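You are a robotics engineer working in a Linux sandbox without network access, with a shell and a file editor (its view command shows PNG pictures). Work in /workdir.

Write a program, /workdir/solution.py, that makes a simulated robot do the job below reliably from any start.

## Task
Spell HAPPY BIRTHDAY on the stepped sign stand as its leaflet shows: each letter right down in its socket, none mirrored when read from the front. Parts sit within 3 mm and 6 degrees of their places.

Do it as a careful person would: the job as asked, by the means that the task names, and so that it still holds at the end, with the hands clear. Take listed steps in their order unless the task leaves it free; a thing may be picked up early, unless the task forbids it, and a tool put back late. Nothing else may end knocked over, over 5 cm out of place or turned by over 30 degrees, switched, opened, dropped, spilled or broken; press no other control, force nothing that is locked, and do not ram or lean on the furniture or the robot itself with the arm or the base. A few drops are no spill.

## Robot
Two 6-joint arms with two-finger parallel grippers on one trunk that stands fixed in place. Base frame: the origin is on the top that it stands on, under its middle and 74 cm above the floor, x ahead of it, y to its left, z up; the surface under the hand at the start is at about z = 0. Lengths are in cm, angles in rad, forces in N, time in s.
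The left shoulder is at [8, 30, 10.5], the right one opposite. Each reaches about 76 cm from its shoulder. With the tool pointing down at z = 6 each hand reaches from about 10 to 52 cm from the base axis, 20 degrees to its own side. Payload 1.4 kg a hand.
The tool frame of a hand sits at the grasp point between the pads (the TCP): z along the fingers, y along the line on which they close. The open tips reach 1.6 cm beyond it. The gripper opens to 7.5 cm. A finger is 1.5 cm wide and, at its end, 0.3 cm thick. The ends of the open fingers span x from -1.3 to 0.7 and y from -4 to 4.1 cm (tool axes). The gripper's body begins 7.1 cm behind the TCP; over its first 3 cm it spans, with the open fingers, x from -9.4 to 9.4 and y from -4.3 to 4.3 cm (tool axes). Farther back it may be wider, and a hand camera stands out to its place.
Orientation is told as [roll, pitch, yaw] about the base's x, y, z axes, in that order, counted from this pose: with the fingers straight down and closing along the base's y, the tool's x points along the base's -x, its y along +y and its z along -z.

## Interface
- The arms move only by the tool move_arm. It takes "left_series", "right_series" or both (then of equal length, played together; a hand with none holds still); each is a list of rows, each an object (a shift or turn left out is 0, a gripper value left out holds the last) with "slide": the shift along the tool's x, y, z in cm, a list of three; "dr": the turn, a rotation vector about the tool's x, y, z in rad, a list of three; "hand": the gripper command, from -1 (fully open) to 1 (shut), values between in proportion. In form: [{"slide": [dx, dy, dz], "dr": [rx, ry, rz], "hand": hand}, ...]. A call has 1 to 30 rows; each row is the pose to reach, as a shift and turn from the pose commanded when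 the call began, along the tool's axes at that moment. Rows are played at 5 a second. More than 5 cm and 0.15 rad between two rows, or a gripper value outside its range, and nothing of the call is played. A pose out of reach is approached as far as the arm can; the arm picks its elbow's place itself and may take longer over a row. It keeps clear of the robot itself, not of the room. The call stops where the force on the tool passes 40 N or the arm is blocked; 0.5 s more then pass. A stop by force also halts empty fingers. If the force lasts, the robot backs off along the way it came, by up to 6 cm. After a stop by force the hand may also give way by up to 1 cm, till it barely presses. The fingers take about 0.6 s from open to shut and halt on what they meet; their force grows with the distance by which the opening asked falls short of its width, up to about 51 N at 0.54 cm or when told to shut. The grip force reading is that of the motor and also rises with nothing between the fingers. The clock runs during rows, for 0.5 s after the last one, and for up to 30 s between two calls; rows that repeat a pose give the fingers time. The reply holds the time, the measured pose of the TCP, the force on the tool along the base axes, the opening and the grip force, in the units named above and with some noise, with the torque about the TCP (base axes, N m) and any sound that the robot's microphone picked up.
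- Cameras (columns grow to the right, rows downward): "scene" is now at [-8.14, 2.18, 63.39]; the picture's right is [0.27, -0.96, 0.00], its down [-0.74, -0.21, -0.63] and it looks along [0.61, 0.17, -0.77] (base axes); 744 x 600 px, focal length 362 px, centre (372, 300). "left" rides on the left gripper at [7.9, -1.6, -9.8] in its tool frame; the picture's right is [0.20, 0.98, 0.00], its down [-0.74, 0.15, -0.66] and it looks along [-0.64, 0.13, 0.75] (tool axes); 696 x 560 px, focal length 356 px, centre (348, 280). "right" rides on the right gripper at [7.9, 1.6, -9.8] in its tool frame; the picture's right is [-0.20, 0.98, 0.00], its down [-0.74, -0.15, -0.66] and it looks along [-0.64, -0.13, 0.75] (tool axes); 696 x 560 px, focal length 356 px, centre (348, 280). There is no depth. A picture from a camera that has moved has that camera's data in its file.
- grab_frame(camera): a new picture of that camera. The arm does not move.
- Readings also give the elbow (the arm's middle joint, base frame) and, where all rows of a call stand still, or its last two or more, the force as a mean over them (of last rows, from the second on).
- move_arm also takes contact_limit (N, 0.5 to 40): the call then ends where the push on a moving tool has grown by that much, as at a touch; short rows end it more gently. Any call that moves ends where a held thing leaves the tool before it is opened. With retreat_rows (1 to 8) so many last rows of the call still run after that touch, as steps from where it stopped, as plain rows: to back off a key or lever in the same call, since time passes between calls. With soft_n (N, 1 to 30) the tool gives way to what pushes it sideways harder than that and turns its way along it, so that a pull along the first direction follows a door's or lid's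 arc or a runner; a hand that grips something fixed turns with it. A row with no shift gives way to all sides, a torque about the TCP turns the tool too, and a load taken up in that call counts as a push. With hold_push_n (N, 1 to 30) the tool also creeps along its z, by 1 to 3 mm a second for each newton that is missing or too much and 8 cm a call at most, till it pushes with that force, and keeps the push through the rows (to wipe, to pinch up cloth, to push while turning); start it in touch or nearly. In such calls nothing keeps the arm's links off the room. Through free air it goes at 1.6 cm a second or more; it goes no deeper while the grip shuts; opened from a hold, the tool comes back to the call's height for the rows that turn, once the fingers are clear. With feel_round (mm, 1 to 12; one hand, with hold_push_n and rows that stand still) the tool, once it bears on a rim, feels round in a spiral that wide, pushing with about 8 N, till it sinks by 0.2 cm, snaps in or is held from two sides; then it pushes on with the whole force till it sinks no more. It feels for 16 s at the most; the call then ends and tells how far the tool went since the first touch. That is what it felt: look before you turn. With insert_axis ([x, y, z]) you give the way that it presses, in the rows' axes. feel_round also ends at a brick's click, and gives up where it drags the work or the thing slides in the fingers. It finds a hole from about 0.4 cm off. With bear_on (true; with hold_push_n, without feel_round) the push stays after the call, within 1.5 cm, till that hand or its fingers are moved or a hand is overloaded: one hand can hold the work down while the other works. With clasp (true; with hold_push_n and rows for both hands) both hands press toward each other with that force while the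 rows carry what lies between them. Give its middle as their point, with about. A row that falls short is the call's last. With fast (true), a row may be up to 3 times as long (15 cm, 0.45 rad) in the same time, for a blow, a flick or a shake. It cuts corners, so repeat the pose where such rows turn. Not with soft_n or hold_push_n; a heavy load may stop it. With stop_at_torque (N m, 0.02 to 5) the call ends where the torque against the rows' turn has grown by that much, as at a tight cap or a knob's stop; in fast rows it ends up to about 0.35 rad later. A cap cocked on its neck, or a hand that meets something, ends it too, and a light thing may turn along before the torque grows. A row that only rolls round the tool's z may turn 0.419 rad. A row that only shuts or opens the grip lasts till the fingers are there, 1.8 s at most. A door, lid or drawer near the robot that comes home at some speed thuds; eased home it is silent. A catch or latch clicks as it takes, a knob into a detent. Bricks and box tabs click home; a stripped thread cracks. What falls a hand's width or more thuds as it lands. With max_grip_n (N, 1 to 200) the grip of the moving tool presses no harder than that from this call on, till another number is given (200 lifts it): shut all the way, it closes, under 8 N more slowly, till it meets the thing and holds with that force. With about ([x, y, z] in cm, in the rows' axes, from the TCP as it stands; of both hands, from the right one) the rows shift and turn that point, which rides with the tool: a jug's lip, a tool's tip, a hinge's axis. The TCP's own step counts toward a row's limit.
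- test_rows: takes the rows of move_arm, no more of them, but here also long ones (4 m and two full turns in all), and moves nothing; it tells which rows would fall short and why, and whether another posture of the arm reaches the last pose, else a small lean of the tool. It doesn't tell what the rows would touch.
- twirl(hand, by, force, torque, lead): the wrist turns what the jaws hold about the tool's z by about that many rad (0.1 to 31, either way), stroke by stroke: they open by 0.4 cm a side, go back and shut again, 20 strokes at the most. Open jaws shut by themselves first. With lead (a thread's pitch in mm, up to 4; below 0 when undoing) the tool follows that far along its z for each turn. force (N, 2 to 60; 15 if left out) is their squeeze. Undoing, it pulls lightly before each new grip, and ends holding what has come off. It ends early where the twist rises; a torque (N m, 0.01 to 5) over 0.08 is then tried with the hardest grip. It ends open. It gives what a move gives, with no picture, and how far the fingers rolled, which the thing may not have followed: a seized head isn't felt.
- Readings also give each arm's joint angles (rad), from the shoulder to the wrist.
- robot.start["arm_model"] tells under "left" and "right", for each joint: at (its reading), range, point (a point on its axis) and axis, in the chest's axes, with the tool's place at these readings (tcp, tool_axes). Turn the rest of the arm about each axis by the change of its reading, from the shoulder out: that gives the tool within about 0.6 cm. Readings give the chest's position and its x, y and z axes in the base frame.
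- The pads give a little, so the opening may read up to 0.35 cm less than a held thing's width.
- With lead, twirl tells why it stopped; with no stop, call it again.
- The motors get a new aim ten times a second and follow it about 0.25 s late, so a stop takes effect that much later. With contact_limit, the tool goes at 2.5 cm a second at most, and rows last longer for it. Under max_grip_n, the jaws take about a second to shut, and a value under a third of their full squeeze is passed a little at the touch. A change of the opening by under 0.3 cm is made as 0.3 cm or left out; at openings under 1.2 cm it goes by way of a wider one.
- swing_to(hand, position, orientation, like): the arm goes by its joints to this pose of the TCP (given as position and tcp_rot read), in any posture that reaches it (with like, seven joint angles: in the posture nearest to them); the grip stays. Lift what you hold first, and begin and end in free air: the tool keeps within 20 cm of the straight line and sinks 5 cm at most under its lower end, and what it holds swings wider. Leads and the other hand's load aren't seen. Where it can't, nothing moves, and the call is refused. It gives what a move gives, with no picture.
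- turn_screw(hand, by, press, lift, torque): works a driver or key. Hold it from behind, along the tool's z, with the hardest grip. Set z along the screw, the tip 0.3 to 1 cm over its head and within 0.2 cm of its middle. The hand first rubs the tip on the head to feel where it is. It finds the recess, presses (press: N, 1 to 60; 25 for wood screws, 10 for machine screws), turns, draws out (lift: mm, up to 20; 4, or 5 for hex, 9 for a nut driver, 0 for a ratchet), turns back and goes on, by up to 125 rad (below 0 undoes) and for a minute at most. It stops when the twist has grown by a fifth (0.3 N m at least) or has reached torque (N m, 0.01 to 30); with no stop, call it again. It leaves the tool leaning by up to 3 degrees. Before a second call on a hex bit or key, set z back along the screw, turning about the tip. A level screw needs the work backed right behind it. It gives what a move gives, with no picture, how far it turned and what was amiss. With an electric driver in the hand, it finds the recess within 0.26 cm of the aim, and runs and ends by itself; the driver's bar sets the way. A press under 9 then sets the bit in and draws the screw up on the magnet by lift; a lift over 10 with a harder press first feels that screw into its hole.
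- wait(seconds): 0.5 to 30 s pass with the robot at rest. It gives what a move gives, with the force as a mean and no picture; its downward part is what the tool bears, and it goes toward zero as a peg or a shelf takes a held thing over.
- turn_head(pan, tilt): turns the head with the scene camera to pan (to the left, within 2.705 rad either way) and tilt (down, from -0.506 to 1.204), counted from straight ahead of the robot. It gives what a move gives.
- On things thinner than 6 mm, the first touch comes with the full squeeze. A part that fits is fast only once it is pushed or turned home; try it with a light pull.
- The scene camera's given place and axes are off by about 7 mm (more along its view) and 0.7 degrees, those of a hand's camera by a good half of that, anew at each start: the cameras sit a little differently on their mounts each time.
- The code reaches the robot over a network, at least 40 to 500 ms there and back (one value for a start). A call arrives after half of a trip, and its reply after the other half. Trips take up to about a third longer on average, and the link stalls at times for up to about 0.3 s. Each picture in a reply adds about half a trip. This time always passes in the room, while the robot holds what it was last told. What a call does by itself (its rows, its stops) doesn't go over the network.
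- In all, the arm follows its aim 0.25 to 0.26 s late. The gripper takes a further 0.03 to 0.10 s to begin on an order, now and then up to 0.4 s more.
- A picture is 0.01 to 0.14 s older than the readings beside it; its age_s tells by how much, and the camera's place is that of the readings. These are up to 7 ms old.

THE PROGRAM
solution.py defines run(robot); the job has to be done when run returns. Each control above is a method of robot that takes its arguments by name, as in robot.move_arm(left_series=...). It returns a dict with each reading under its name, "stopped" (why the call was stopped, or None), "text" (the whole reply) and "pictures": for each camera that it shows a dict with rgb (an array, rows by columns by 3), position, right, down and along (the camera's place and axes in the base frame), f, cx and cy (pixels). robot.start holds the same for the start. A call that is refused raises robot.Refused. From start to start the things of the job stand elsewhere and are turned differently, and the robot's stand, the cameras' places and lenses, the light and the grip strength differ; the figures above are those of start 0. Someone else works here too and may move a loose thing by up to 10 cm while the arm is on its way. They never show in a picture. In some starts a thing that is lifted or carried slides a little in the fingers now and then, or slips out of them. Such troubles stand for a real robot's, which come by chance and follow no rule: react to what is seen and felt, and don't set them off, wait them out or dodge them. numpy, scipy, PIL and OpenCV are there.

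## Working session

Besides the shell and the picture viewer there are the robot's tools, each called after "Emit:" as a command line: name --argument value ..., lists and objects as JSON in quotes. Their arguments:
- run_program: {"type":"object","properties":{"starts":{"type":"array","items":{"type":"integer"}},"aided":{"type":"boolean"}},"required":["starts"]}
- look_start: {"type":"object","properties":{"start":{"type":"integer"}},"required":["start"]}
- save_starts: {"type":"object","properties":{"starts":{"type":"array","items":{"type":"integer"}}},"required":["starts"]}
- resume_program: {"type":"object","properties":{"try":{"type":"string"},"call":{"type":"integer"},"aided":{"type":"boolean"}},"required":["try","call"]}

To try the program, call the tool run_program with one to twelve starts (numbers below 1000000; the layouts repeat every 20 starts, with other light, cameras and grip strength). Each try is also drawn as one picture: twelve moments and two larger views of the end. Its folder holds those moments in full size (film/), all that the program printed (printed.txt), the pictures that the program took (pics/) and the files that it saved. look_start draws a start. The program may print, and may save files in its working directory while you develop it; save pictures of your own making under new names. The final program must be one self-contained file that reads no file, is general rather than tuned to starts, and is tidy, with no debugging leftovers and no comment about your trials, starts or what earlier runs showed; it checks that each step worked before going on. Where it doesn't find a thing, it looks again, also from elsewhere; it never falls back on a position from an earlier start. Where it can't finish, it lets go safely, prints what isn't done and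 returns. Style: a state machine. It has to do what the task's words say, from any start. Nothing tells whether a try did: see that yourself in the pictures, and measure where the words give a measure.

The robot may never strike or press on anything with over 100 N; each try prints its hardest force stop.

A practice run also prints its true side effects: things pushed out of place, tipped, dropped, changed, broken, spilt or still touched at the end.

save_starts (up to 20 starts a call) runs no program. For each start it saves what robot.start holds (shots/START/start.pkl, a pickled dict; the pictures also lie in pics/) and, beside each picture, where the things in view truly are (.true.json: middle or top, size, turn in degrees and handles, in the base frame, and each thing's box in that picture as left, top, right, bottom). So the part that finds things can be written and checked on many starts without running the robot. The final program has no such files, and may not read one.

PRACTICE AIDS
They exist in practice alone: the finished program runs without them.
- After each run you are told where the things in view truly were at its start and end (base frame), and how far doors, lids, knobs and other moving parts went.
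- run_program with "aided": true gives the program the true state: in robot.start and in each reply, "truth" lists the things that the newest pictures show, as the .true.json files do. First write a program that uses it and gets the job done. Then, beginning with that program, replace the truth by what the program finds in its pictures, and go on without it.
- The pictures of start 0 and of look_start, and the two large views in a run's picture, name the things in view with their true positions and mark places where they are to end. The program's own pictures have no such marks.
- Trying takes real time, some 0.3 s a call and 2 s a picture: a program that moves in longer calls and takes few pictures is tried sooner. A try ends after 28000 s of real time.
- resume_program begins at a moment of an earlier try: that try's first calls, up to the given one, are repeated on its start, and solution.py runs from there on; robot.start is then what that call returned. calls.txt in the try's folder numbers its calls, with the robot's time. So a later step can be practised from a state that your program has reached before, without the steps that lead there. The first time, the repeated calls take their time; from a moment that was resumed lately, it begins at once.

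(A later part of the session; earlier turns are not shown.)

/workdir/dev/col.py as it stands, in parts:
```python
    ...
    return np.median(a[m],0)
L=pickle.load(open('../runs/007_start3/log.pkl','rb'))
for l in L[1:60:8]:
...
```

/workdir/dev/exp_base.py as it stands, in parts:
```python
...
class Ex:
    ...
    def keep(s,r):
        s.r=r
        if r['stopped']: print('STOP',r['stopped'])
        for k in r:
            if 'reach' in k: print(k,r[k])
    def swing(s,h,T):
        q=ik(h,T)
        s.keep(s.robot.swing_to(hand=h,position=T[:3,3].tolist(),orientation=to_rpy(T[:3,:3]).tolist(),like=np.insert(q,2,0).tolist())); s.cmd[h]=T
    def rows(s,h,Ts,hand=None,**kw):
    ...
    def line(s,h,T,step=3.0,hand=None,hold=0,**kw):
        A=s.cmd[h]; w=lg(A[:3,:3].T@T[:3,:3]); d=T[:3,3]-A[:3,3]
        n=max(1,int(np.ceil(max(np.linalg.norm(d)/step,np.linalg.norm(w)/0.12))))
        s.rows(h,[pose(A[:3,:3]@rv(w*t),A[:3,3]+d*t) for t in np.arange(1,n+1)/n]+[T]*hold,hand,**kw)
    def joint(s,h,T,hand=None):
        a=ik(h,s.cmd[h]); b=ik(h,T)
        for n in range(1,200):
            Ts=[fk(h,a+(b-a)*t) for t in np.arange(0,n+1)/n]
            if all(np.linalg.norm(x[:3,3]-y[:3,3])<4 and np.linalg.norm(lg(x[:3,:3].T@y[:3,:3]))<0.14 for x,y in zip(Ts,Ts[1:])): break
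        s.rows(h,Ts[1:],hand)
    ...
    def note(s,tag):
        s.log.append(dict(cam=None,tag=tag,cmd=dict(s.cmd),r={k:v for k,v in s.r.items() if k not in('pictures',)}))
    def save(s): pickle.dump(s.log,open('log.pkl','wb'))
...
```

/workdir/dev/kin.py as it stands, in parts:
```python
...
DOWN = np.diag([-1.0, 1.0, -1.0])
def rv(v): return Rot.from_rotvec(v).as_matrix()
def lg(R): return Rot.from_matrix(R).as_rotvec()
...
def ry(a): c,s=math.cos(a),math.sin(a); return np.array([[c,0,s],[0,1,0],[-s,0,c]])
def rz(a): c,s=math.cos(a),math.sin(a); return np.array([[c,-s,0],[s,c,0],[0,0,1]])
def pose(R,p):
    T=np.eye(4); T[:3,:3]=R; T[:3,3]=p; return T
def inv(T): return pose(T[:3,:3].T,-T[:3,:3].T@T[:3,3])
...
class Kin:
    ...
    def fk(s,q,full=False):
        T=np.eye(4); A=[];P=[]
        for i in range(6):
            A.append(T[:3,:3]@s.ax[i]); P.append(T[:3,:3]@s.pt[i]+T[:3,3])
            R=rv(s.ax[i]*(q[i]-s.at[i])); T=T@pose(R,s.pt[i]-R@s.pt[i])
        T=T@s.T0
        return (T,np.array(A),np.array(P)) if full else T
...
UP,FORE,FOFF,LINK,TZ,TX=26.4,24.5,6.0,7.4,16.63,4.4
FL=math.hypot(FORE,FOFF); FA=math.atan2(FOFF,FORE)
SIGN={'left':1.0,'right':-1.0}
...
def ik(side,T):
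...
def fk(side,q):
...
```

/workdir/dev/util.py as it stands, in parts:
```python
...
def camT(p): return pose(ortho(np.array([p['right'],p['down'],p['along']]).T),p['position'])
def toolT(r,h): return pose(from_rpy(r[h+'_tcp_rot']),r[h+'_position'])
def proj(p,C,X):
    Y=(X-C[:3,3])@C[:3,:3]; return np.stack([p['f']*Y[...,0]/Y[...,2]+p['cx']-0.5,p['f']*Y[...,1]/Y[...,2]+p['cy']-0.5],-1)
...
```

View /workdir/view/a.png

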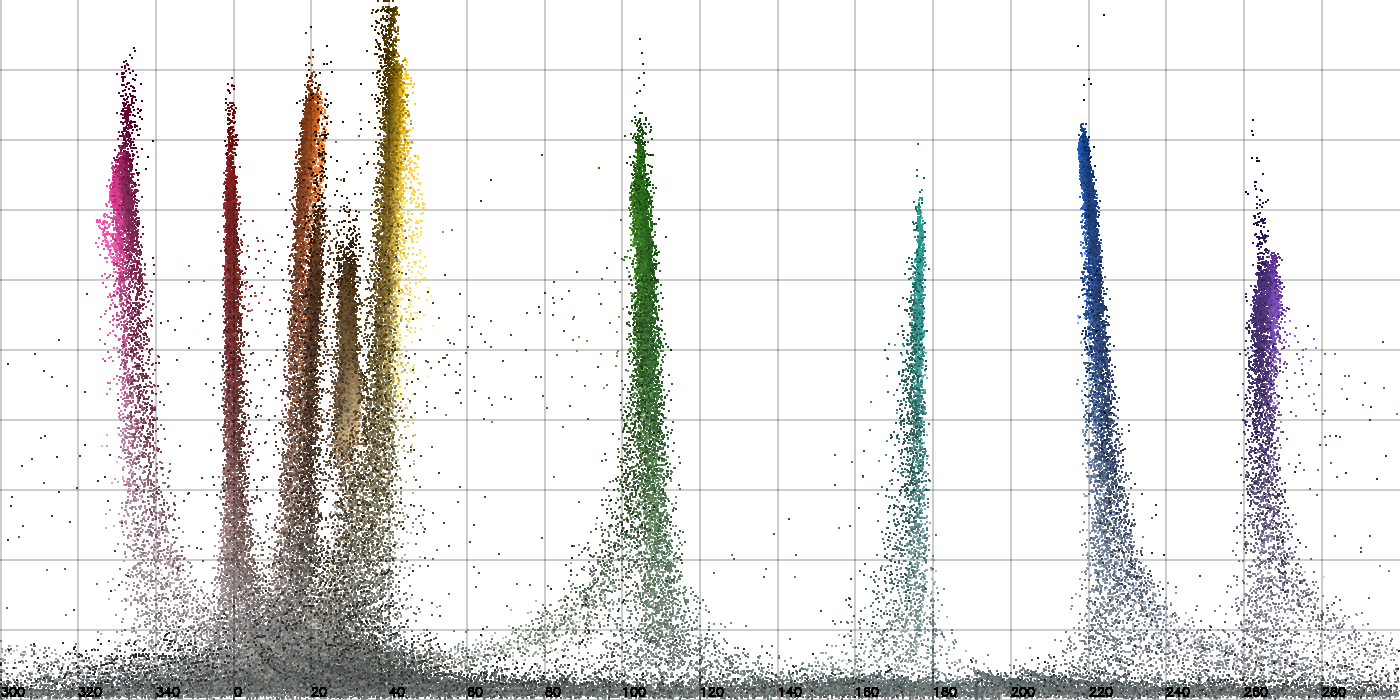

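```bash
cd /workdir/dev; cat > standfit.py <<'E'
from util import *
from scipy.optimize import least_squares
def table(rgb):
    a=rgb[::4,::4].reshape(-1,3).astype(np.float32); mx=a.max(1); mn=a.min(1)
    m=((mx-mn)<0.25*mx)&(mx>80)&(mx<215)
    return np.median(a[m],0)
class Pic:
    def __init__(s,p,white):
        s.f,s.cx,s.cy=p['f'],p['cx']-0.5,p['cy']-0.5; s.C=camT(p); s.raw=p['rgb']
        s.img=cv2.GaussianBlur(p['rgb'].astype(np.float32)/white.astype(np.float32),(0,0),0.7)
        hsv=cv2.cvtColor(cv2.GaussianBlur(s.img,(0,0),0.7),cv2.COLOR_RGB2HSV); h,sat,v=cv2.split(hsv)
        s.wood=((h>23.5)&(h<37)&(sat>0.27)&(sat<0.72)).astype(np.float32)
    def pr(s,Y): return np.stack([s.f*Y[:,0]/Y[:,2]+s.cx,s.f*Y[:,1]/Y[:,2]+s.cy],-1)
D0=dict(L1=16.6,L2=10.6,y0=-5.8,y1=1.4,y2=5.8,h1=2.2,h2=6.8,pitch=3.95,sx=1.7,sy=1.1,c1=-3.0,c2=3.6)
def edges(D,step=0.5):
    E=[]  # a,b,n1 (own face),n2, kind
    def rect(x0,x1,y0,y1,z,hole):
        c=[(x0,y0),(x1,y0),(x1,y1),(x0,y1)]; ns=[(0,-1,0),(1,0,0),(0,1,0),(-1,0,0)]
        for i in range(4):
            n=np.array(ns[i],float)
            E.append(((*c[i],z),(*c[(i+1)%4],z),(0,0,1),-n if hole else n,1 if hole else 0))
    rect(-D['L1'],D['L1'],D['y0'],D['y1'],D['h1'],0); rect(-D['L2'],D['L2'],D['y1'],D['y2'],D['h2'],0)
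    for n,c,z in((8,D['c1'],D['h1']),(5,D['c2'],D['h2'])):
        for i in range(n):
            x=(i-(n-1)/2)*D['pitch']; rect(x-D['sx'],x+D['sx'],c-D['sy'],c+D['sy'],z,1)
    for L,ya,yb,h in((D['L1'],D['y0'],D['y1'],D['h1']),(D['L2'],D['y1'],D['y2'],D['h2'])):
        for sx in(-1,1):
            for y,sy in((ya,-1),(yb,1)): E.append(((sx*L,y,0),(sx*L,y,h),(sx,0,0),(0,sy,0),2))
            E.append(((sx*L,ya,0),(sx*L,yb,0),(sx,0,0),(0,0,-1),2))
    E.append(((-D['L1'],D['y0'],0),(D['L1'],D['y0'],0),(0,-1,0),(0,0,-1),2))
    return E
CNT=[max(2,int(np.linalg.norm(np.subtract(e[0],e[1]))/0.5)) for e in edges(D0)]
def points(D):
    X=[];T=[];N1=[];N2=[];K=[]
    for (a,b,n1,n2,k),n in zip(edges(D),CNT):
        a=np.array(a,float);b=np.array(b,float); t=(np.arange(n)+1)/(n+1)
        X.append(a+t[:,None]*(b-a)); T+=[(b-a)/np.linalg.norm(b-a)]*n; N1+=[n1]*n; N2+=[n2]*n; K+=[k]*n
    return np.vstack(X),np.array(T),np.array(N1,float),np.array(N2,float),np.array(K)
def hit(X,c,lo,hi):
    d=c-X; d=np.where(abs(d)<1e-9,1e-9,d); a=(lo-X)/d; b=(hi-X)/d
    return np.maximum(np.minimum(a,b).max(1),0)<np.minimum(np.maximum(a,b).min(1),1)
def measure(p,M,D,pts,reach):
    X,T,N1,N2,K=pts; c=inv(M)[:3,3]; v=c-X; v/=np.linalg.norm(v,axis=1)[:,None]
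    f1=(N1*v).sum(1); f2=(N2*v).sum(1)
    ok=np.where(K==2,f1*f2<0,f1>0.1)
    e=0.02
    ok&=~hit(X,c,np.array([-D['L1'],D['y0'],0])+e,np.array([D['L1'],D['y1'],D['h1']])-e)&~hit(X,c,np.array([-D['L2'],D['y1'],0])+e,np.array([D['L2'],D['y2'],D['h2']])-e)
    ok&=~((abs(X[:,1]-D['y1'])<0.01)&(abs(X[:,0])<D['L2']+0.1)&(X[:,2]<D['h1']+0.1))
    Y=X@M[:3,:3].T+M[:3,3]; ok&=Y[:,2]>3; Y[:,2]=np.maximum(Y[:,2],1); uv=p.pr(Y); H,W=p.wood.shape
    ok&=(uv[:,0]>3)&(uv[:,0]<W-4)&(uv[:,1]>3)&(uv[:,1]<H-4)
    i=np.nonzero(ok)[0]
    if len(i)==0: return i,np.zeros((0,2)),np.zeros((0,2)),0
    uv=uv[i]; t=p.pr((X[i]+0.01*T[i])@M[:3,:3].T+M[:3,3])-uv; n=t[:,::-1]*[1,-1]; n/=np.linalg.norm(n,axis=1)[:,None]
    own=np.where((f1>0)[:,None],N2,N1)[i]
    o=p.pr((X[i]+0.01*own)@M[:3,:3].T+M[:3,3])-uv; n*=np.sign((o*n).sum(1))[:,None]
    off=np.arange(-reach-3,reach+3.1,1.0); S=(uv[:,None]+off[None,:,None]*n[:,None]).astype(np.float32)
    P=cv2.remap(p.img,S[...,0],S[...,1],cv2.INTER_LINEAR,borderMode=cv2.BORDER_REPLICATE); Wd=cv2.remap(p.wood,S[...,0],S[...,1],cv2.INTER_LINEAR)
    G=P[:,4:-2]-P[:,2:-4]; lum=G.mean(2); g=np.sqrt((G*G).mean(2))
    win,wout=Wd[:,:-6],Wd[:,6:]
    sil=((f1*f2<0)&(K!=1))[i][:,None]
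    gate=np.where(sil,win*np.where(wout<0.5,1,0.5*(lum<0)),win*wout*(lum<0))
    peak=np.zeros(g.shape,bool); peak[:,1:-1]=(g[:,1:-1]>=g[:,:-2])&(g[:,1:-1]>g[:,2:])
    o=off[3:-3]; sc=np.minimum(g,0.2)*gate*peak*np.exp(-0.5*(o/(0.7*reach))**2)*(g>0.03)
    k=sc.argmax(1); r=np.arange(len(k)); good=sc[r,k]>0.01; k=np.clip(k,1,len(o)-2)
    a,b,cc=g[r,k-1],g[r,k],g[r,k+1]; d=o[k]+0.5*(a-cc)/np.minimum(a-2*b+cc,-1e-6)
    return i[good],(uv+d[:,None]*n)[good],n[good],len(i)
def step(p,M,X,uv,n,scale,its=3):
    for _ in range(its):
        Y=X@M[:3,:3].T+M[:3,3]; r=((p.pr(Y)-uv)*n).sum(1)
        g=np.column_stack([n*p.f/Y[:,2:],-(n*Y[:,:2]).sum(1)*p.f/Y[:,2]**2])
        Jm=np.hstack([g,np.cross(Y,g)]); w=1/(1+(r/scale)**2)**2/scale**2
        Hh=Jm.T@(Jm*w[:,None]); dx=-np.linalg.solve(Hh+np.diag([1]*3+[300]*3),Jm.T@(w*r))
        M=pose(rv(dx[3:]),dx[:3])@M
    return M,r,Hh
def fit(p,M,D,pts,sched=(24,16,10,6,4,3,3)):
    for reach in sched:
        i,uv,n,tot=measure(p,M,D,pts,reach)
        if len(i)<20: return M,0,None
        M,r,Hh=step(p,M,pts[0][i],uv,n,max(reach/2.5,0.7) if reach>3 else 0.7)
    return M,(abs(r)<0.8).sum(),(i,uv,n,r,tot,Hh)
def search(p,M,D,pts):
    best=None
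    for dx in (0,-0.06,0.06):
        for dy in (0,-0.06,0.06):
            r=fit(p,pose(rv([dx,dy,0]),[0,0,0])@M,D,pts)
            if best is None or r[1]>best[1]: best=r
    return best
def draw(p,M,res,pts):
    im=p.raw[:,:,::-1].copy()
    if res is not None:
        uv=p.pr(pts[0][res[0]]@M[:3,:3].T+M[:3,3])
        for q,r in zip(uv,res[3]): cv2.circle(im,tuple((q*16).astype(int)),16,(0,255,0) if abs(r)<0.8 else (0,0,255),-1,cv2.LINE_AA,4)
    return im
if __name__=='__main__':
    L=pickle.load(open('../runs/007_start3/log.pkl','rb')); S=[l for l in L if l['tag']==('stand',)]
    def guess(D):
        a=lambda s,y,z,k: (s*D[k],D[y],D[z] if z else 0)
        return [(25,[a(1,'y0','h1','L1'),a(-1,'y0','h1','L1'),a(1,'y1','h1','L1'),a(-1,'y1','h1','L1'),a(1,'y0',0,'L1'),a(-1,'y0',0,'L1'),a(1,'y1','h2','L2'),a(-1,'y1','h2','L2'),a(-1,'y2','h2','L2'),(3.5*D['pitch']+D['sx'],D['c1']-D['sy'],D['h1']),(3.5*D['pitch']+D['sx'],D['c1']+D['sy'],D['h1'])],
          [(92,132),(588,145),(130,213),(550,222),(100,117),(577,131),(193,261),(489,260),(466,304),(120,161),(132,190)]),
          (30,[a(-1,'y0','h1','L1'),a(-1,'y1','h1','L1'),a(1,'y1','h2','L2'),a(-1,'y1','h2','L2'),a(1,'y2','h2','L2'),a(-1,'y2','h2','L2'),a(1,'y1','h1','L2'),a(-1,'y1','h1','L2'),(2*D['pitch']+D['sx'],D['c2']-D['sy'],D['h2']),(-2*D['pitch']-D['sx'],D['c2']-D['sy'],D['h2'])],
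          [(591,48),(532,135),(125,171),(470,180),(152,224),(444,224),(134,115),(457,130),(150,189),(451,194)])]
    keys=['L2','y1','h1','pitch','c1','c2','sy']
    t=S[0]['truth'][0]; W=pose(rz(math.radians(t['yaw'])),np.array(t['centre'])*[1,1,0])
    def f(x):
        D=dict(D0,**dict(zip(keys,x))); out=[]
        for j,(i,X,uv) in enumerate(guess(D)):
            d=x[len(keys)+6*j:][:6]; C=inv(W)@camT(S[i]['pic'])@pose(rv(d[3:]),d[:3]); out.append((proj(S[i]['pic'],C,np.array(X))-uv).ravel())
        return np.concatenate(out)
    r=least_squares(f,[D0[k] for k in keys]+[0]*12); print(dict(zip(keys,r.x.round(2))),r.x[len(keys):],r.fun.std())
E
python3 standfit.py
```

```text
{'L2': np.float64(10.57), 'y1': np.float64(0.68), 'h1': np.float64(2.12), 'pitch': np.float64(3.96), 'c1': np.float64(-2.66), 'c2': np.float64(3.21), 'sy': np.float64(1.14)} [-1.193 -2.018 -1.026 -0.061  0.034 -0.013  2.033 -1.372 -1.27  -0.049 -0.015  0.046] 1.7086494799185914
```

```bash
cd /workdir/dev; cat > ba.py <<'E'
from standfit import *
import sys
D=dict(D0,L2=10.6,y1=0.7,h1=2.1,pitch=3.96,c1=-2.7,c2=3.2,sy=1.14)
views=[]
for f in sorted(glob.glob('../runs/007*/log.pkl')):
    L=pickle.load(open(f,'rb'))
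    wh={h:np.median([table(l['pic']['rgb'][:220]) for l in L if l['cam']==h][:12],0) for h in SIGN}
    for l in [l for l in L if l['tag']==('stand',)][::3]:
        t=l['truth'][0]; W=pose(rz(math.radians(t['yaw'])),np.array(t['centre'])*[1,1,0]); p=Pic(l['pic'],wh[l['cam']])
        views.append([p,inv(p.C)@W])
pts=points(D)
for v in views:
    M,n,res=search(v[0],v[1],D,pts); v[1]=M
keys=['L1','L2','y0','y1','h1','h2','sx','sy','c1','c2','pitch']
keys.remove('L1')
for it in range(7):
    pts=points(D); Hs=np.zeros((len(keys),)*2); gs=np.zeros(len(keys)); dP=[(points(dict(D,**{k:D[k]+1}))[0]-pts[0]) for k in keys]; rs=[]; fr=[]
    for v in views:
        p=v[0]; M,n,res=fit(p,v[1],D,pts,(8,5,3) if it<4 else (3,3)); v[1]=M; v[2:]=[res]
        if res is None: continue
        i,uv,n2,r,tot,_=res; fr.append((abs(r)<1.5).sum()/tot)
        if fr[-1]<0.4: continue
        X=pts[0][i]; Y=X@M[:3,:3].T+M[:3,3]; r=((p.pr(Y)-uv)*n2).sum(1)
        g=np.column_stack([n2*p.f/Y[:,2:],-(n2*Y[:,:2]).sum(1)*p.f/Y[:,2]**2]); A=np.hstack([g,np.cross(Y,g)])
        B=np.array([((d[i]@M[:3,:3].T)*g).sum(1) for d in dP]).T; w=1/(1+(r/(2 if it<4 else 0.8))**2)**2
        AA=np.linalg.inv(A.T@(A*w[:,None])+1e-6*np.eye(6)); AB=A.T@(B*w[:,None])
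        Hs+=B.T@(B*w[:,None])-AB.T@AA@AB; gs+=B.T@(w*r)-AB.T@AA@(A.T@(w*r)); rs.append(r)
    dx=-np.linalg.solve(Hs,gs)
    for k,d in zip(keys,dx): D[k]+=d
    print({k:round(float(x),3) for k,x in D.items()},np.median(abs(np.concatenate(rs))).round(3),(np.array(fr)>0.4).sum(),len(views))
print(np.round(fr,2))
pickle.dump(D,open('D.pkl','wb'))
pts=points(D)
ims=[draw(v[0],v[1],v[2],pts)[:400] for v in views[::7]][:9]
cv2.imwrite('../view/a.jpg',np.vstack([np.hstack(ims[i:i+3]) for i in (0,3,6)]))
E
time python3 ba.py
```

```text
{'L1': 16.6, 'L2': 10.576, 'y0': -5.761, 'y1': 0.788, 'y2': 5.8, 'h1': 2.111, 'h2': 6.758, 'pitch': 4.002, 'sx': 1.652, 'sy': 1.073, 'c1': -2.566, 'c2': 3.278} 0.501 60 60
{'L1': 16.6, 'L2': 10.57, 'y0': -5.757, 'y1': 0.815, 'y2': 5.8, 'h1': 2.105, 'h2': 6.744, 'pitch': 4.007, 'sx': 1.645, 'sy': 1.043, 'c1': -2.506, 'c2': 3.3} 0.237 60 60
{'L1': 16.6, 'L2': 10.569, 'y0': -5.759, 'y1': 0.818, 'y2': 5.8, 'h1': 2.104, 'h2': 6.742, 'pitch': 4.008, 'sx': 1.644, 'sy': 1.04, 'c1': -2.5, 'c2': 3.304} 0.161 60 60
{'L1': 16.6, 'L2': 10.568, 'y0': -5.759, 'y1': 0.819, 'y2': 5.8, 'h1': 2.104, 'h2': 6.742, 'pitch': 4.008, 'sx': 1.644, 'sy': 1.04, 'c1': -2.498, 'c2': 3.305} 0.158 60 60
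{'L1': 16.6, 'L2': 10.567, 'y0': -5.758, 'y1': 0.82, 'y2': 5.8, 'h1': 2.097, 'h2': 6.733, 'pitch': 4.008, 'sx': 1.644, 'sy': 1.04, 'c1': -2.496, 'c2': 3.306} 0.156 60 60
{'L1': 16.6, 'L2': 10.566, 'y0': -5.757, 'y1': 0.821, 'y2': 5.8, 'h1': 2.094, 'h2': 6.729, 'pitch': 4.008, 'sx': 1.644, 'sy': 1.04, 'c1': -2.495, 'c2': 3.306} 0.153 60 60
{'L1': 16.6, 'L2': 10.566, 'y0': -5.757, 'y1': 0.821, 'y2': 5.8, 'h1': 2.092, 'h2': 6.728, 'pitch': 4.008, 'sx': 1.644, 'sy': 1.04, 'c1': -2.495, 'c2': 3.306} 0.153 60 60
[0.94 0.95 0.81 0.72 0.88 0.88 0.8  0.94 0.71 0.9  0.71 0.81 0.66 0.83 0.76 0.62 0.71 0.74 0.72 0.6  0.69 0.7  0.73 0.57 0.51 0.73 0.71 0.79 0.6  0.64 0.9  0.65 0.7  0.89 0.9  0.72 0.8  0.82 0.84
 0.78 0.78 0.73 0.86 0.9  0.94 0.9  0.88 0.91 0.9  0.93 0.95 0.92 0.85 0.9  0.93 0.89 0.96 0.78 0.94 0.88]
real	0m10.966s
user	0m10.351s
sys	0m0.869s
```

View /workdir/view/a.jpg

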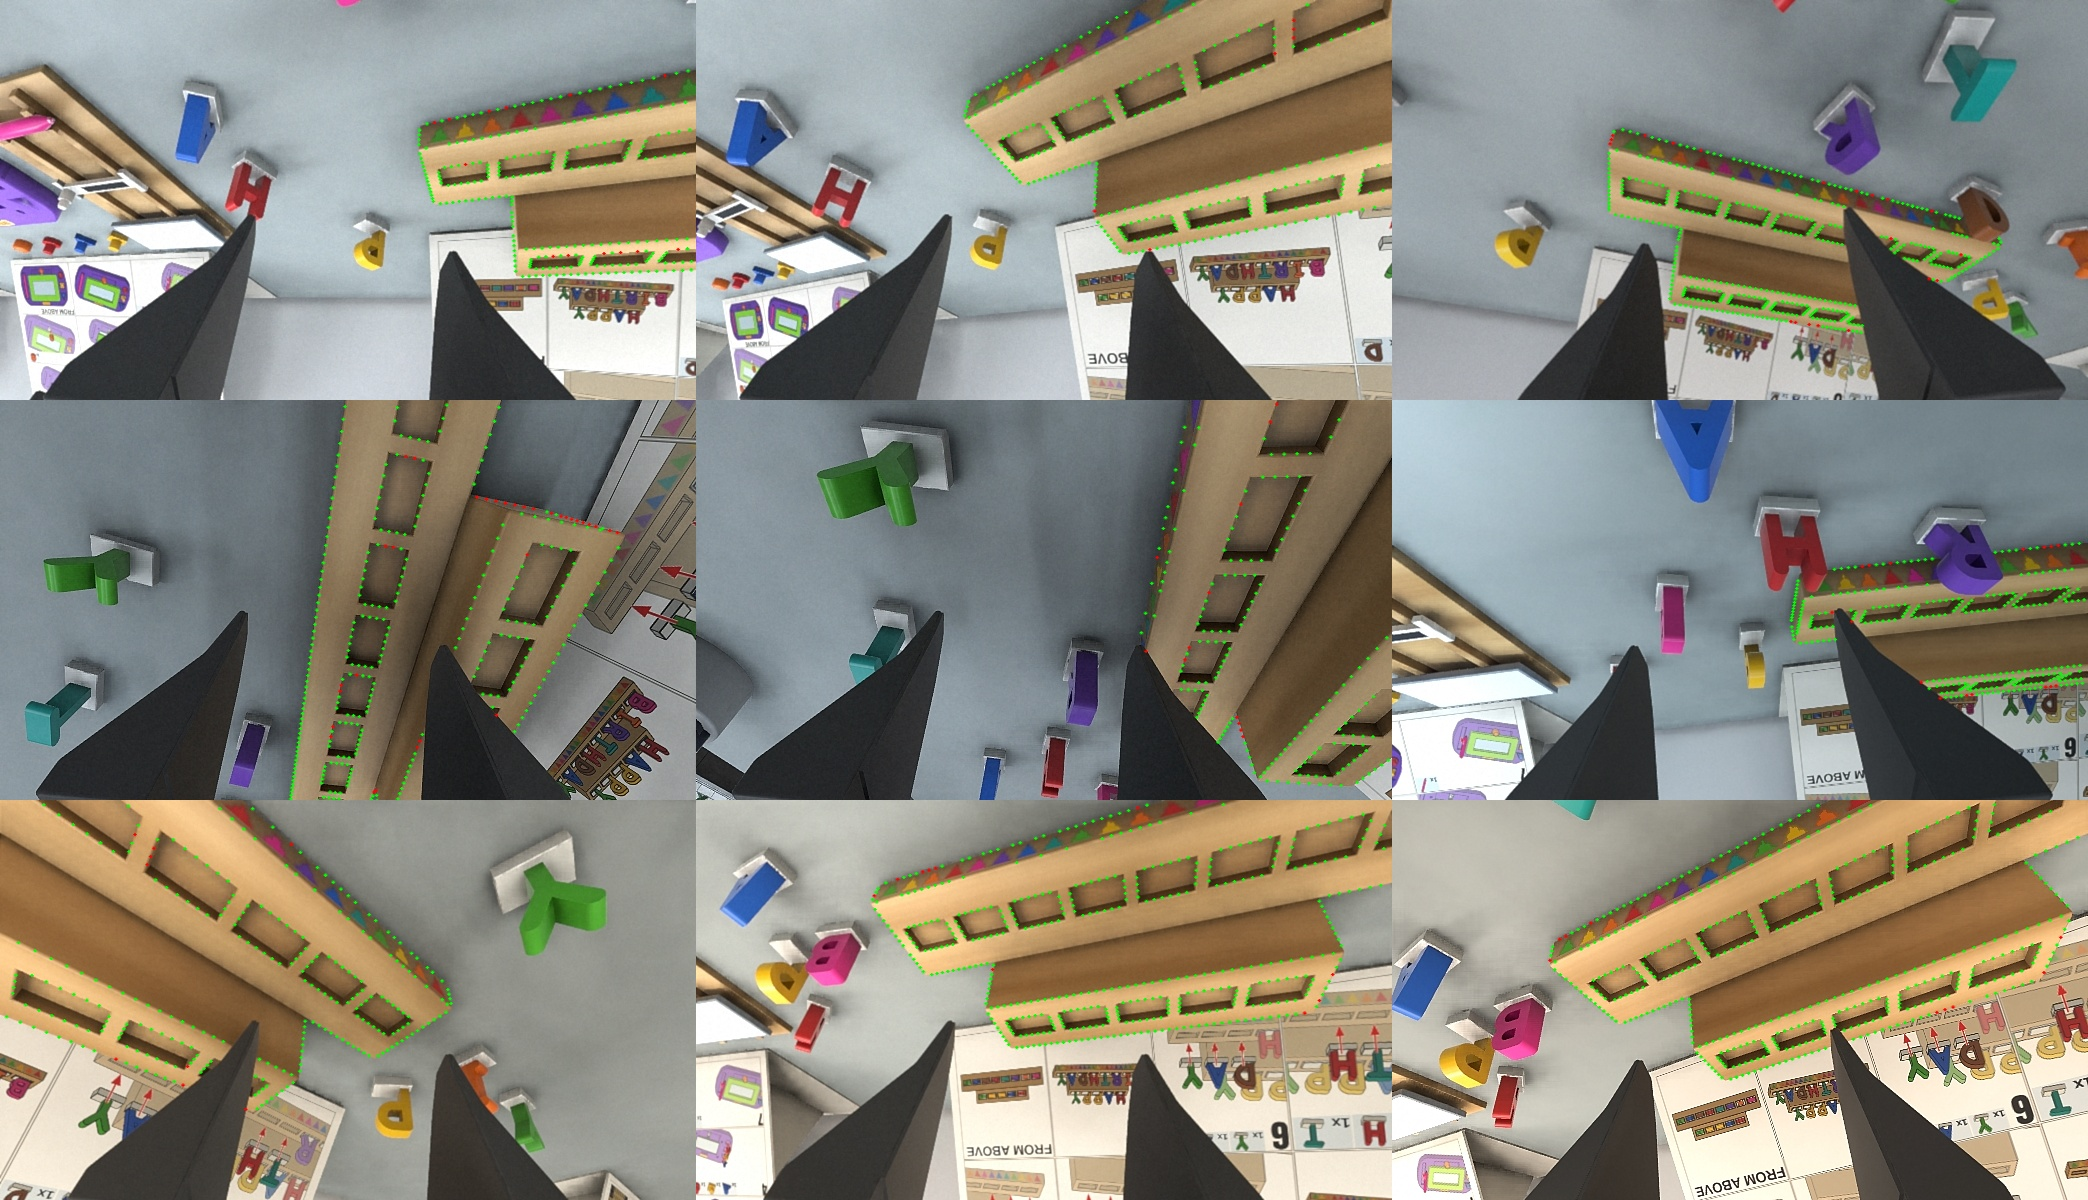

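```bash
cd /workdir/dev; cat > poses.py <<'E'
from standfit import *
D=dict(L1=16.567,L2=10.546,y0=-5.745,y1=0.82,y2=5.79,h1=2.13,h2=6.76,pitch=4.0,sx=1.641,sy=1.038,c1=-2.49,c2=3.30)
pts=points(D); out=[]
for f in sorted(glob.glob('../runs/007*/log.pkl')):
    L=pickle.load(open(f,'rb'))
    wh={h:np.median([table(l['pic']['rgb'][:220]) for l in L if l['cam']==h][:12],0) for h in SIGN}
    t=L[0]['truth'][0]; W=pose(rz(math.radians(t['yaw'])),np.array(t['centre'])*[1,1,0])
    prev={}
    for k,l in enumerate(L):
        h=l['cam']
        if h=='scene': continue
        p=Pic(l['pic'],wh[h]); M,n,res=search(p,inv(p.C)@W,D,pts)
        q=np.array(l['r'][h+'_joint angles'])[J]; pq=prev.get(h,q); prev[h]=q
        if res is None or n<120 or n/res[4]<0.5: continue
        out.append(dict(run=f,k=k,h=h,M=M,H=res[5],C=p.C,W=W,q=q,pq=pq,T=toolT(l['r'],h),cmd=l['cmd'][h],n=n,force=l['r'][h+'_force']))
pickle.dump(out,open('poses.pkl','wb')); print(len(out))
E
python3 poses.py
cat > err.py <<'E'
from util import *
from scipy.optimize import least_squares
O=pickle.load(open('poses.pkl','rb'))
def grav(h,q):
    # rough gravity moments (kg*cm) on the six joints
    m=[(1.5,0.5),(1.0,1.5),(0.5,3),(1.0,4)]
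    T=fk(h,q); A=[];P=[]
    def pts(q):
        T=fk(h,q); R=T[:3,:3]; W=T[:3,3]-TZ*R[:,2]-TX*R[:,0]
        ze=26.4*math.cos(q[1]); z5=ze+FL*math.cos(q[1]+q[2]-FA)
        return 1.4*ze/2+1.0*(ze+z5)/2+0.4*z5+0.8*(W[2]-10.5)+0.7*((W+8*R[:,2]+0.5*R[:,0])[2]-10.5)
    return np.array([-(pts(q+1e-4*np.eye(6)[i])-pts(q))/1e-4 for i in range(6)])*0.098
def dpose(A,B): D=inv(A)@B; return np.r_[D[:3,3],lg(D[:3,:3])]
if __name__=='__main__':
  for run in sorted(set(o['run'] for o in O)):
    for h in SIGN:
        V=[o for o in O if o['run']==run and o['h']==h]
        for o in V: o['qq']=ik(h,o['T']); o['g']=grav(h,o['qq']); o['s']=np.sign(o['q']-o['pq'])
        e=np.array([dpose(o['C'],o['W']@inv(o['M'])) for o in V])
        print(run[8:20],h,len(V),'raw rms',np.sqrt((e**2).mean(0))*[1,1,1,57,57,57])
        for mode in (0,1,2):
            def f(x,show=False):
                r=[]
                for o in V:
                    q=o['qq']+x[:6]+(mode>=1)*x[15:21]*o['g']+(mode>=2)*x[21:27]*o['s']
                    T=fk(h,q)@inv(o['T'])@o['C']@pose(rv(x[9:12]),x[6:9]); W=o['W']@pose(rz(x[14]),[x[12],x[13],0])
                    r.append(dpose(T,W@inv(o['M']))*[1,1,1,57,57,57])
                if show: return np.array(r)
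                return np.r_[np.ravel(r)/0.1,x[:6]/0.05,x[6:9]/0.3,x[9:12]/0.006,x[12:14]/0.05,x[14]/0.005,x[15:]/0.05]
            r=least_squares(f,np.zeros(27),loss='soft_l1',x_scale=0.01); x=r.x
            print('  mode',mode,'rms',np.sqrt((f(x,True)**2).mean(0)).round(2),'off',(x[:6]*57).round(1),'cam',x[6:9].round(2),(x[9:12]*57).round(1),'g',(x[15:21]*57).round(2),'b',(x[21:]*57).round(2))
E
python3 err.py
```

```text
250
007_start10/ left 46 raw rms [0.627 0.339 0.515 1.385 1.04  1.526]
  mode 0 rms [0.08 0.13 0.09 0.33 0.26 0.29] off [-0.4  0.1  0.1 -2.6 -0.6 -0.4] cam [-0.13  0.1  -0.06] [ 0.5 -0.1 -0.1] g [0. 0. 0. 0. 0. 0.] b [0. 0. 0. 0. 0. 0.]
  mode 1 rms [0.09 0.12 0.09 0.3  0.26 0.27] off [-0.4 -0.4 -1.  -2.4 -0.6 -0.4] cam [-0.13  0.01 -0.  ] [ 0.5 -0.1 -0.1] g [-0.    0.06  0.15  0.3  -0.39 -0.01] b [0. 0. 0. 0. 0. 0.]
  mode 2 rms [0.08 0.13 0.09 0.29 0.22 0.28] off [-0.4 -0.4 -0.7 -2.4 -0.6 -0.4] cam [-0.13  0.02 -0.02] [ 0.5 -0.1 -0.1] g [ 0.    0.06  0.1   0.2  -0.33 -0.06] b [-0.1   0.02  0.07 -0.04 -0.   -0.06]
007_start10/ right 38 raw rms [1.162 0.36  0.533 2.871 0.897 3.669]
  mode 0 rms [0.1  0.07 0.08 0.2  0.2  0.19] off [ 0.6  0.7 -0.2  2.7  2.8 -1.3] cam [-0.17  0.24 -0.09] [ 0.2 -0.  -0. ] g [0. 0. 0. 0. 0. 0.] b [0. 0. 0. 0. 0. 0.]
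  mode 1 rms [0.09 0.07 0.08 0.18 0.19 0.13] off [ 0.6  0.4 -0.6  2.7  2.7 -1.3] cam [-0.18  0.15 -0.01] [ 0.1 -0.1 -0.1] g [ 0.    0.03  0.04  0.57 -0.08  0.01] b [0. 0. 0. 0. 0. 0.]
  mode 2 rms [0.08 0.07 0.07 0.17 0.15 0.12] off [ 0.5  0.5 -1.1  2.6  2.7 -1.3] cam [-0.17  0.2  -0.04] [ 0.2 -0.2 -0.1] g [ 0.    0.02  0.12  0.38 -0.77  0.04] b [-0.09 -0.   -0.04 -0.06 -0.09 -0.07]
007_start15/ left 39 raw rms [0.62  0.231 0.359 1.923 0.746 2.235]
  mode 0 rms [0.08 0.11 0.1  0.23 0.2  0.24] off [ 0.4  0.   0.9  1.1  1.2 -1.4] cam [ 0.03  0.27 -0.21] [0.  0.4 0.4] g [0. 0. 0. 0. 0. 0.] b [0. 0. 0. 0. 0. 0.]
  mode 1 rms [0.07 0.11 0.08 0.24 0.18 0.21] off [ 0.4 -0.2  0.3  1.3  1.2 -1.4] cam [ 0.02  0.2  -0.14] [0.  0.4 0.4] g [ 0.    0.02  0.05  0.38 -0.17 -2.43] b [0. 0. 0. 0. 0. 0.]
  mode 2 rms [0.07 0.11 0.07 0.24 0.16 0.2 ] off [ 0.4 -0.  -0.2  1.3  1.2 -1.5] cam [ 0.03  0.17 -0.14] [0.  0.4 0.4] g [-0.    0.02  0.12  0.31 -0.15 -1.45] b [-0.09  0.05  0.01 -0.03 -0.03 -0.06]
007_start15/ right 43 raw rms [0.313 0.173 0.362 1.19  1.48  1.813]
  mode 0 rms [0.08 0.08 0.09 0.17 0.2  0.14] off [-0.6  0.1  0.6  0.5 -0.2  2.5] cam [0.2  0.23 0.11] [ 0.2 -0.  -0. ] g [0. 0. 0. 0. 0. 0.] b [0. 0. 0. 0. 0. 0.]
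  mode 1 rms [0.07 0.08 0.08 0.14 0.19 0.12] off [-0.6 -0.5 -0.3  0.6 -0.2  2.5] cam [0.2  0.16 0.16] [ 0.2 -0.  -0. ] g [ 0.    0.05  0.12  0.32  0.08 -0.13] b [0. 0. 0. 0. 0. 0.]
  mode 2 rms [0.06 0.09 0.08 0.14 0.18 0.13] off [-0.6 -0.5 -0.1  0.6 -0.2  2.5] cam [0.2  0.16 0.14] [ 0.1 -0.  -0. ] g [ 0.    0.05  0.09  0.28  0.17 -0.1 ] b [-0.1   0.01  0.01 -0.04 -0.03  0.  ]
007_start3/l left 43 raw rms [0.754 0.402 0.665 0.304 1.503 1.065]
  mode 0 rms [0.08 0.09 0.09 0.26 0.27 0.27] off [ 0.1 -0.1  0.3 -0.7  0.2  1.6] cam [-0.25 -0.16 -0.58] [0.1 0.2 0.3] g [0. 0. 0. 0. 0. 0.] b [0. 0. 0. 0. 0. 0.]
  mode 1 rms [0.07 0.09 0.08 0.25 0.25 0.22] off [ 0.2 -0.5 -0.4 -0.4  0.1  1.6] cam [-0.25 -0.28 -0.47] [-0.1  0.2  0.3] g [ 0.    0.05  0.09  0.69  0.94 -0.31] b [0. 0. 0. 0. 0. 0.]
  mode 2 rms [0.07 0.08 0.08 0.24 0.22 0.22] off [ 0.1 -0.5 -0.8 -0.5  0.1  1.6] cam [-0.25 -0.25 -0.49] [-0.1  0.2  0.3] g [-0.    0.06  0.14  0.69  0.72  0.01] b [-0.1  -0.    0.05  0.06 -0.05 -0.06]
007_start3/l right 41 raw rms [1.381 0.968 1.105 2.425 1.421 2.904]
  mode 0 rms [0.06 0.13 0.08 0.17 0.27 0.16] off [ 0.5  0.2 -0.2 -4.   0.1  2.3] cam [ 0.29 -0.39 -0.5 ] [ 0.2 -0.5 -0.8] g [0. 0. 0. 0. 0. 0.] b [0. 0. 0. 0. 0. 0.]
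  mode 1 rms [0.07 0.13 0.07 0.16 0.26 0.15] off [ 0.5 -0.5 -0.7 -3.9  0.   2.3] cam [ 0.29 -0.48 -0.45] [ 0.2 -0.5 -0.8] g [0.   0.06 0.1  0.2  0.12 0.04] b [0. 0. 0. 0. 0. 0.]
  mode 2 rms [0.07 0.13 0.06 0.16 0.2  0.15] off [ 0.6 -0.4 -1.  -3.9  0.   2.3] cam [ 0.29 -0.43 -0.47] [ 0.1 -0.5 -0.7] g [0.   0.06 0.13 0.15 0.03 0.09] b [-0.12 -0.05 -0.07 -0.02 -0.05 -0.01]
```

```bash
cd /workdir/dev; cat > exp3.py <<'E'
def run(robot):
    e=Ex(robot); h='left'
    T0=pose(rz(-1.57)@ry(-0.2)@DOWN,[36,18,13.]); e.swing(h,pose(ry(-0.2)@DOWN,[33,25,16.])); e.joint(h,T0); e.swing(h,T0)
    q0=ik(h,T0); e.note(('start',))
    d=np.ones(6)
    for k in list(range(0,24,2))+list(range(24,-24,-2))+list(range(-24,1,2)):
        e.rows(h,[fk(h,q0+d*k*0.001*np.array([1,1,-1,1,1,1]))]); e.note(('stair',k))
    for i in range(3): e.keep(robot.wait(seconds=1)); e.note(('wait',i))
    rng=np.random.default_rng(0)
    for i in range(12):
        q=q0+rng.normal(size=6)*0.03; e.rows(h,[fk(h,q)]*2); e.note(('jump',i))
        amp=np.array([0.012,0.012,0.012,0.02,0.02,0.02])
        e.rows(h,[fk(h,q+amp*a) for a in (1,1,-0.85,-0.85,0.7,0.7,-0.55,-0.55,0.4,0.4,-0.25,-0.25,0.12,0.12,0)]); e.note(('dither',i))
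    e.line(h,T0)
    for dz in np.arange(0.2,3,0.4): e.line(h,pose(T0[:3,:3],T0[:3,3]-[0,0,dz])); e.note(('down',dz))
    e.save()
E
cat kin.py exp_base.py exp3.py > ../solution.py
```

```text
(no output)
```

Emit:
run_program --starts '[9]' --aided true

```text
start 9: the program crashed; ended at 61 s after 62 calls; force stops 0; side effects: none; picture: runs/008_start9/film.png
truly, at the start (base frame, cm): birthday sign stand middle [43.0, 24.0, 3.4], turned -96.0 degrees; capital h sign letter middle [27.4, 8.4, 2.5], turned -68.0 degrees; capital a sign letter middle [23.2, 36.5, 2.5], turned 90.0 degrees; capital p sign letter middle [49.3, -3.4, 2.5], turned -147.0 degrees; capital p sign letter middle [48.4, 46.2, 2.5], turned -71.0 degrees; capital y sign letter middle [25.5, 29.5, 2.5], turned 6.0 degrees; capital b sign letter middle [41.2, 0.8, 2.5], turned -128.0 degrees; capital i sign letter middle [38.3, 46.7, 2.5], turned 127.0 degrees; capital r sign letter middle [32.2, 24.9, 2.5], turned 57.0 degrees; capital t sign letter middle [29.3, 18.2, 2.5], turned -150.0 degrees; capital h sign letter middle [44.1, -8.0, 2.5], turned -64.0 degrees; capital d sign letter middle [30.6, 31.3, 2.5], turned 70.0 degrees; capital a sign letter middle [33.4, -5.7, 2.5], turned 166.0 degrees; capital y sign letter middle [51.2, 51.4, 2.5], turned -37.0 degrees; eraser bar middle [38.0, -22.0, 2.8], turned 0.0 degrees; parts rest middle [40.0, -22.0, 1.0], turned -90.0 degrees
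truly, at the end (base frame, cm): birthday sign stand middle [43.0, 24.0, 3.4], turned -96.0 degrees; capital h sign letter middle [27.4, 8.4, 2.5], turned -68.0 degrees; capital a sign letter middle [23.2, 36.5, 2.5], turned 90.0 degrees; capital p sign letter middle [49.3, -3.4, 2.5], turned -147.0 degrees; capital p sign letter middle [48.4, 46.2, 2.5], turned -71.0 degrees; capital y sign letter middle [25.5, 29.5, 2.5], turned 6.0 degrees; capital b sign letter middle [41.2, 0.8, 2.5], turned -128.0 degrees; capital i sign letter middle [38.3, 46.7, 2.5], turned 127.0 degrees; capital r sign letter middle [32.2, 24.9, 2.5], turned 57.0 degrees; capital t sign letter middle [29.3, 18.2, 2.5], turned -150.0 degrees; capital h sign letter middle [44.1, -8.0, 2.5], turned -64.0 degrees; capital d sign letter middle [30.6, 31.3, 2.5], turned 70.0 degrees; capital a sign letter middle [33.4, -5.7, 2.5], turned 166.0 degrees; capital y sign letter middle [51.2, 51.4, 2.5], turned -37.0 degrees; eraser bar middle [38.0, -22.0, 2.8], turned 0.0 degrees; parts rest middle [40.0, -22.0, 1.0], turned -90.0 degrees
Traceback (most recent call last):
  File "solution.py", line 128, in run
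    q=q0+rng.normal(size=6)*0.03; e.rows(h,[fk(h,q)]*2); e.note(('jump',i))
                                  ~~~~~~^^^^^^^^^^^^^^^
  File "solution.py", line 89, in rows
    s.keep(s.robot.move_arm(**{h+'_series':rows},**kw)); s.cmd[h]=T
           ~~~~~~~~~~~~~~~~^^^^^^^^^^^^^^^^^^^^^^^^^^^
Refused: row 1 steps farther than a row can; nothing moved
```

```bash
cd /workdir/dev; python3 - <<'E'
from util import *
np.set_printoptions(precision=1)
L=pickle.load(open(sorted(glob.glob('../runs/*/log.pkl'))[-1],'rb'))
q0=ik('left',L[0]['cmd']['left'])
for l in L:
    if l['tag'][0]=='stair' and l['tag'][1]%4: continue
    T=toolT(l['r'],'left'); q=ik('left',T); qc=ik('left',l['cmd']['left'])
    print(l['tag'],(q-q0)*1000 if l['tag'][0] in('stair','wait') else '','err',(q-qc)*1000,(T[:3,3]-l['cmd']['left'][:3,3])*10,l['r']['left_force'])
E
```

```text
Traceback (most recent call last):
  File "<stdin>", line 6, in <module>
IndexError: string index out of range
```

```bash
cd /workdir/dev; sed -i 's/e.rows(h,\[fk(h,q)\]\*2)/e.line(h,fk(h,q),hold=1)/' exp3.py; cat kin.py exp_base.py exp3.py > ../solution.py
```

```text
(no output)
```

Emit:
run_program --starts '[9]' --aided true

```text
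start 9: the program ran to its end; ended at 109 s after 87 calls; force stops 0; side effects: none; picture: runs/009_start9/film.png
truly, at the start (base frame, cm): birthday sign stand middle [43.0, 24.0, 3.4], turned -96.0 degrees; capital h sign letter middle [27.4, 8.4, 2.5], turned -68.0 degrees; capital a sign letter middle [23.2, 36.5, 2.5], turned 90.0 degrees; capital p sign letter middle [49.3, -3.4, 2.5], turned -147.0 degrees; capital p sign letter middle [48.4, 46.2, 2.5], turned -71.0 degrees; capital y sign letter middle [25.5, 29.5, 2.5], turned 6.0 degrees; capital b sign letter middle [41.2, 0.8, 2.5], turned -128.0 degrees; capital i sign letter middle [38.3, 46.7, 2.5], turned 127.0 degrees; capital r sign letter middle [32.2, 24.9, 2.5], turned 57.0 degrees; capital t sign letter middle [29.3, 18.2, 2.5], turned -150.0 degrees; capital h sign letter middle [44.1, -8.0, 2.5], turned -64.0 degrees; capital d sign letter middle [30.6, 31.3, 2.5], turned 70.0 degrees; capital a sign letter middle [33.4, -5.7, 2.5], turned 166.0 degrees; capital y sign letter middle [51.2, 51.4, 2.5], turned -37.0 degrees; eraser bar middle [38.0, -22.0, 2.8], turned 0.0 degrees; parts rest middle [40.0, -22.0, 1.0], turned -90.0 degrees
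truly, at the end (base frame, cm): birthday sign stand middle [43.0, 24.0, 3.4], turned -96.0 degrees; capital h sign letter middle [27.4, 8.4, 2.5], turned -68.0 degrees; capital a sign letter middle [23.2, 36.5, 2.5], turned 90.0 degrees; capital p sign letter middle [49.3, -3.4, 2.5], turned -147.0 degrees; capital p sign letter middle [48.4, 46.2, 2.5], turned -71.0 degrees; capital y sign letter middle [25.5, 29.5, 2.5], turned 6.0 degrees; capital b sign letter middle [41.2, 0.8, 2.5], turned -128.0 degrees; capital i sign letter middle [38.3, 46.7, 2.5], turned 127.0 degrees; capital r sign letter middle [32.2, 24.9, 2.5], turned 57.0 degrees; capital t sign letter middle [29.3, 18.2, 2.5], turned -150.0 degrees; capital h sign letter middle [44.1, -8.0, 2.5], turned -64.0 degrees; capital d sign letter middle [30.6, 31.3, 2.5], turned 70.0 degrees; capital a sign letter middle [33.4, -5.7, 2.5], turned 166.0 degrees; capital y sign letter middle [51.2, 51.4, 2.5], turned -37.0 degrees; eraser bar middle [38.0, -22.0, 2.8], turned 0.0 degrees; parts rest middle [40.0, -22.0, 1.0], turned -90.0 degrees
```

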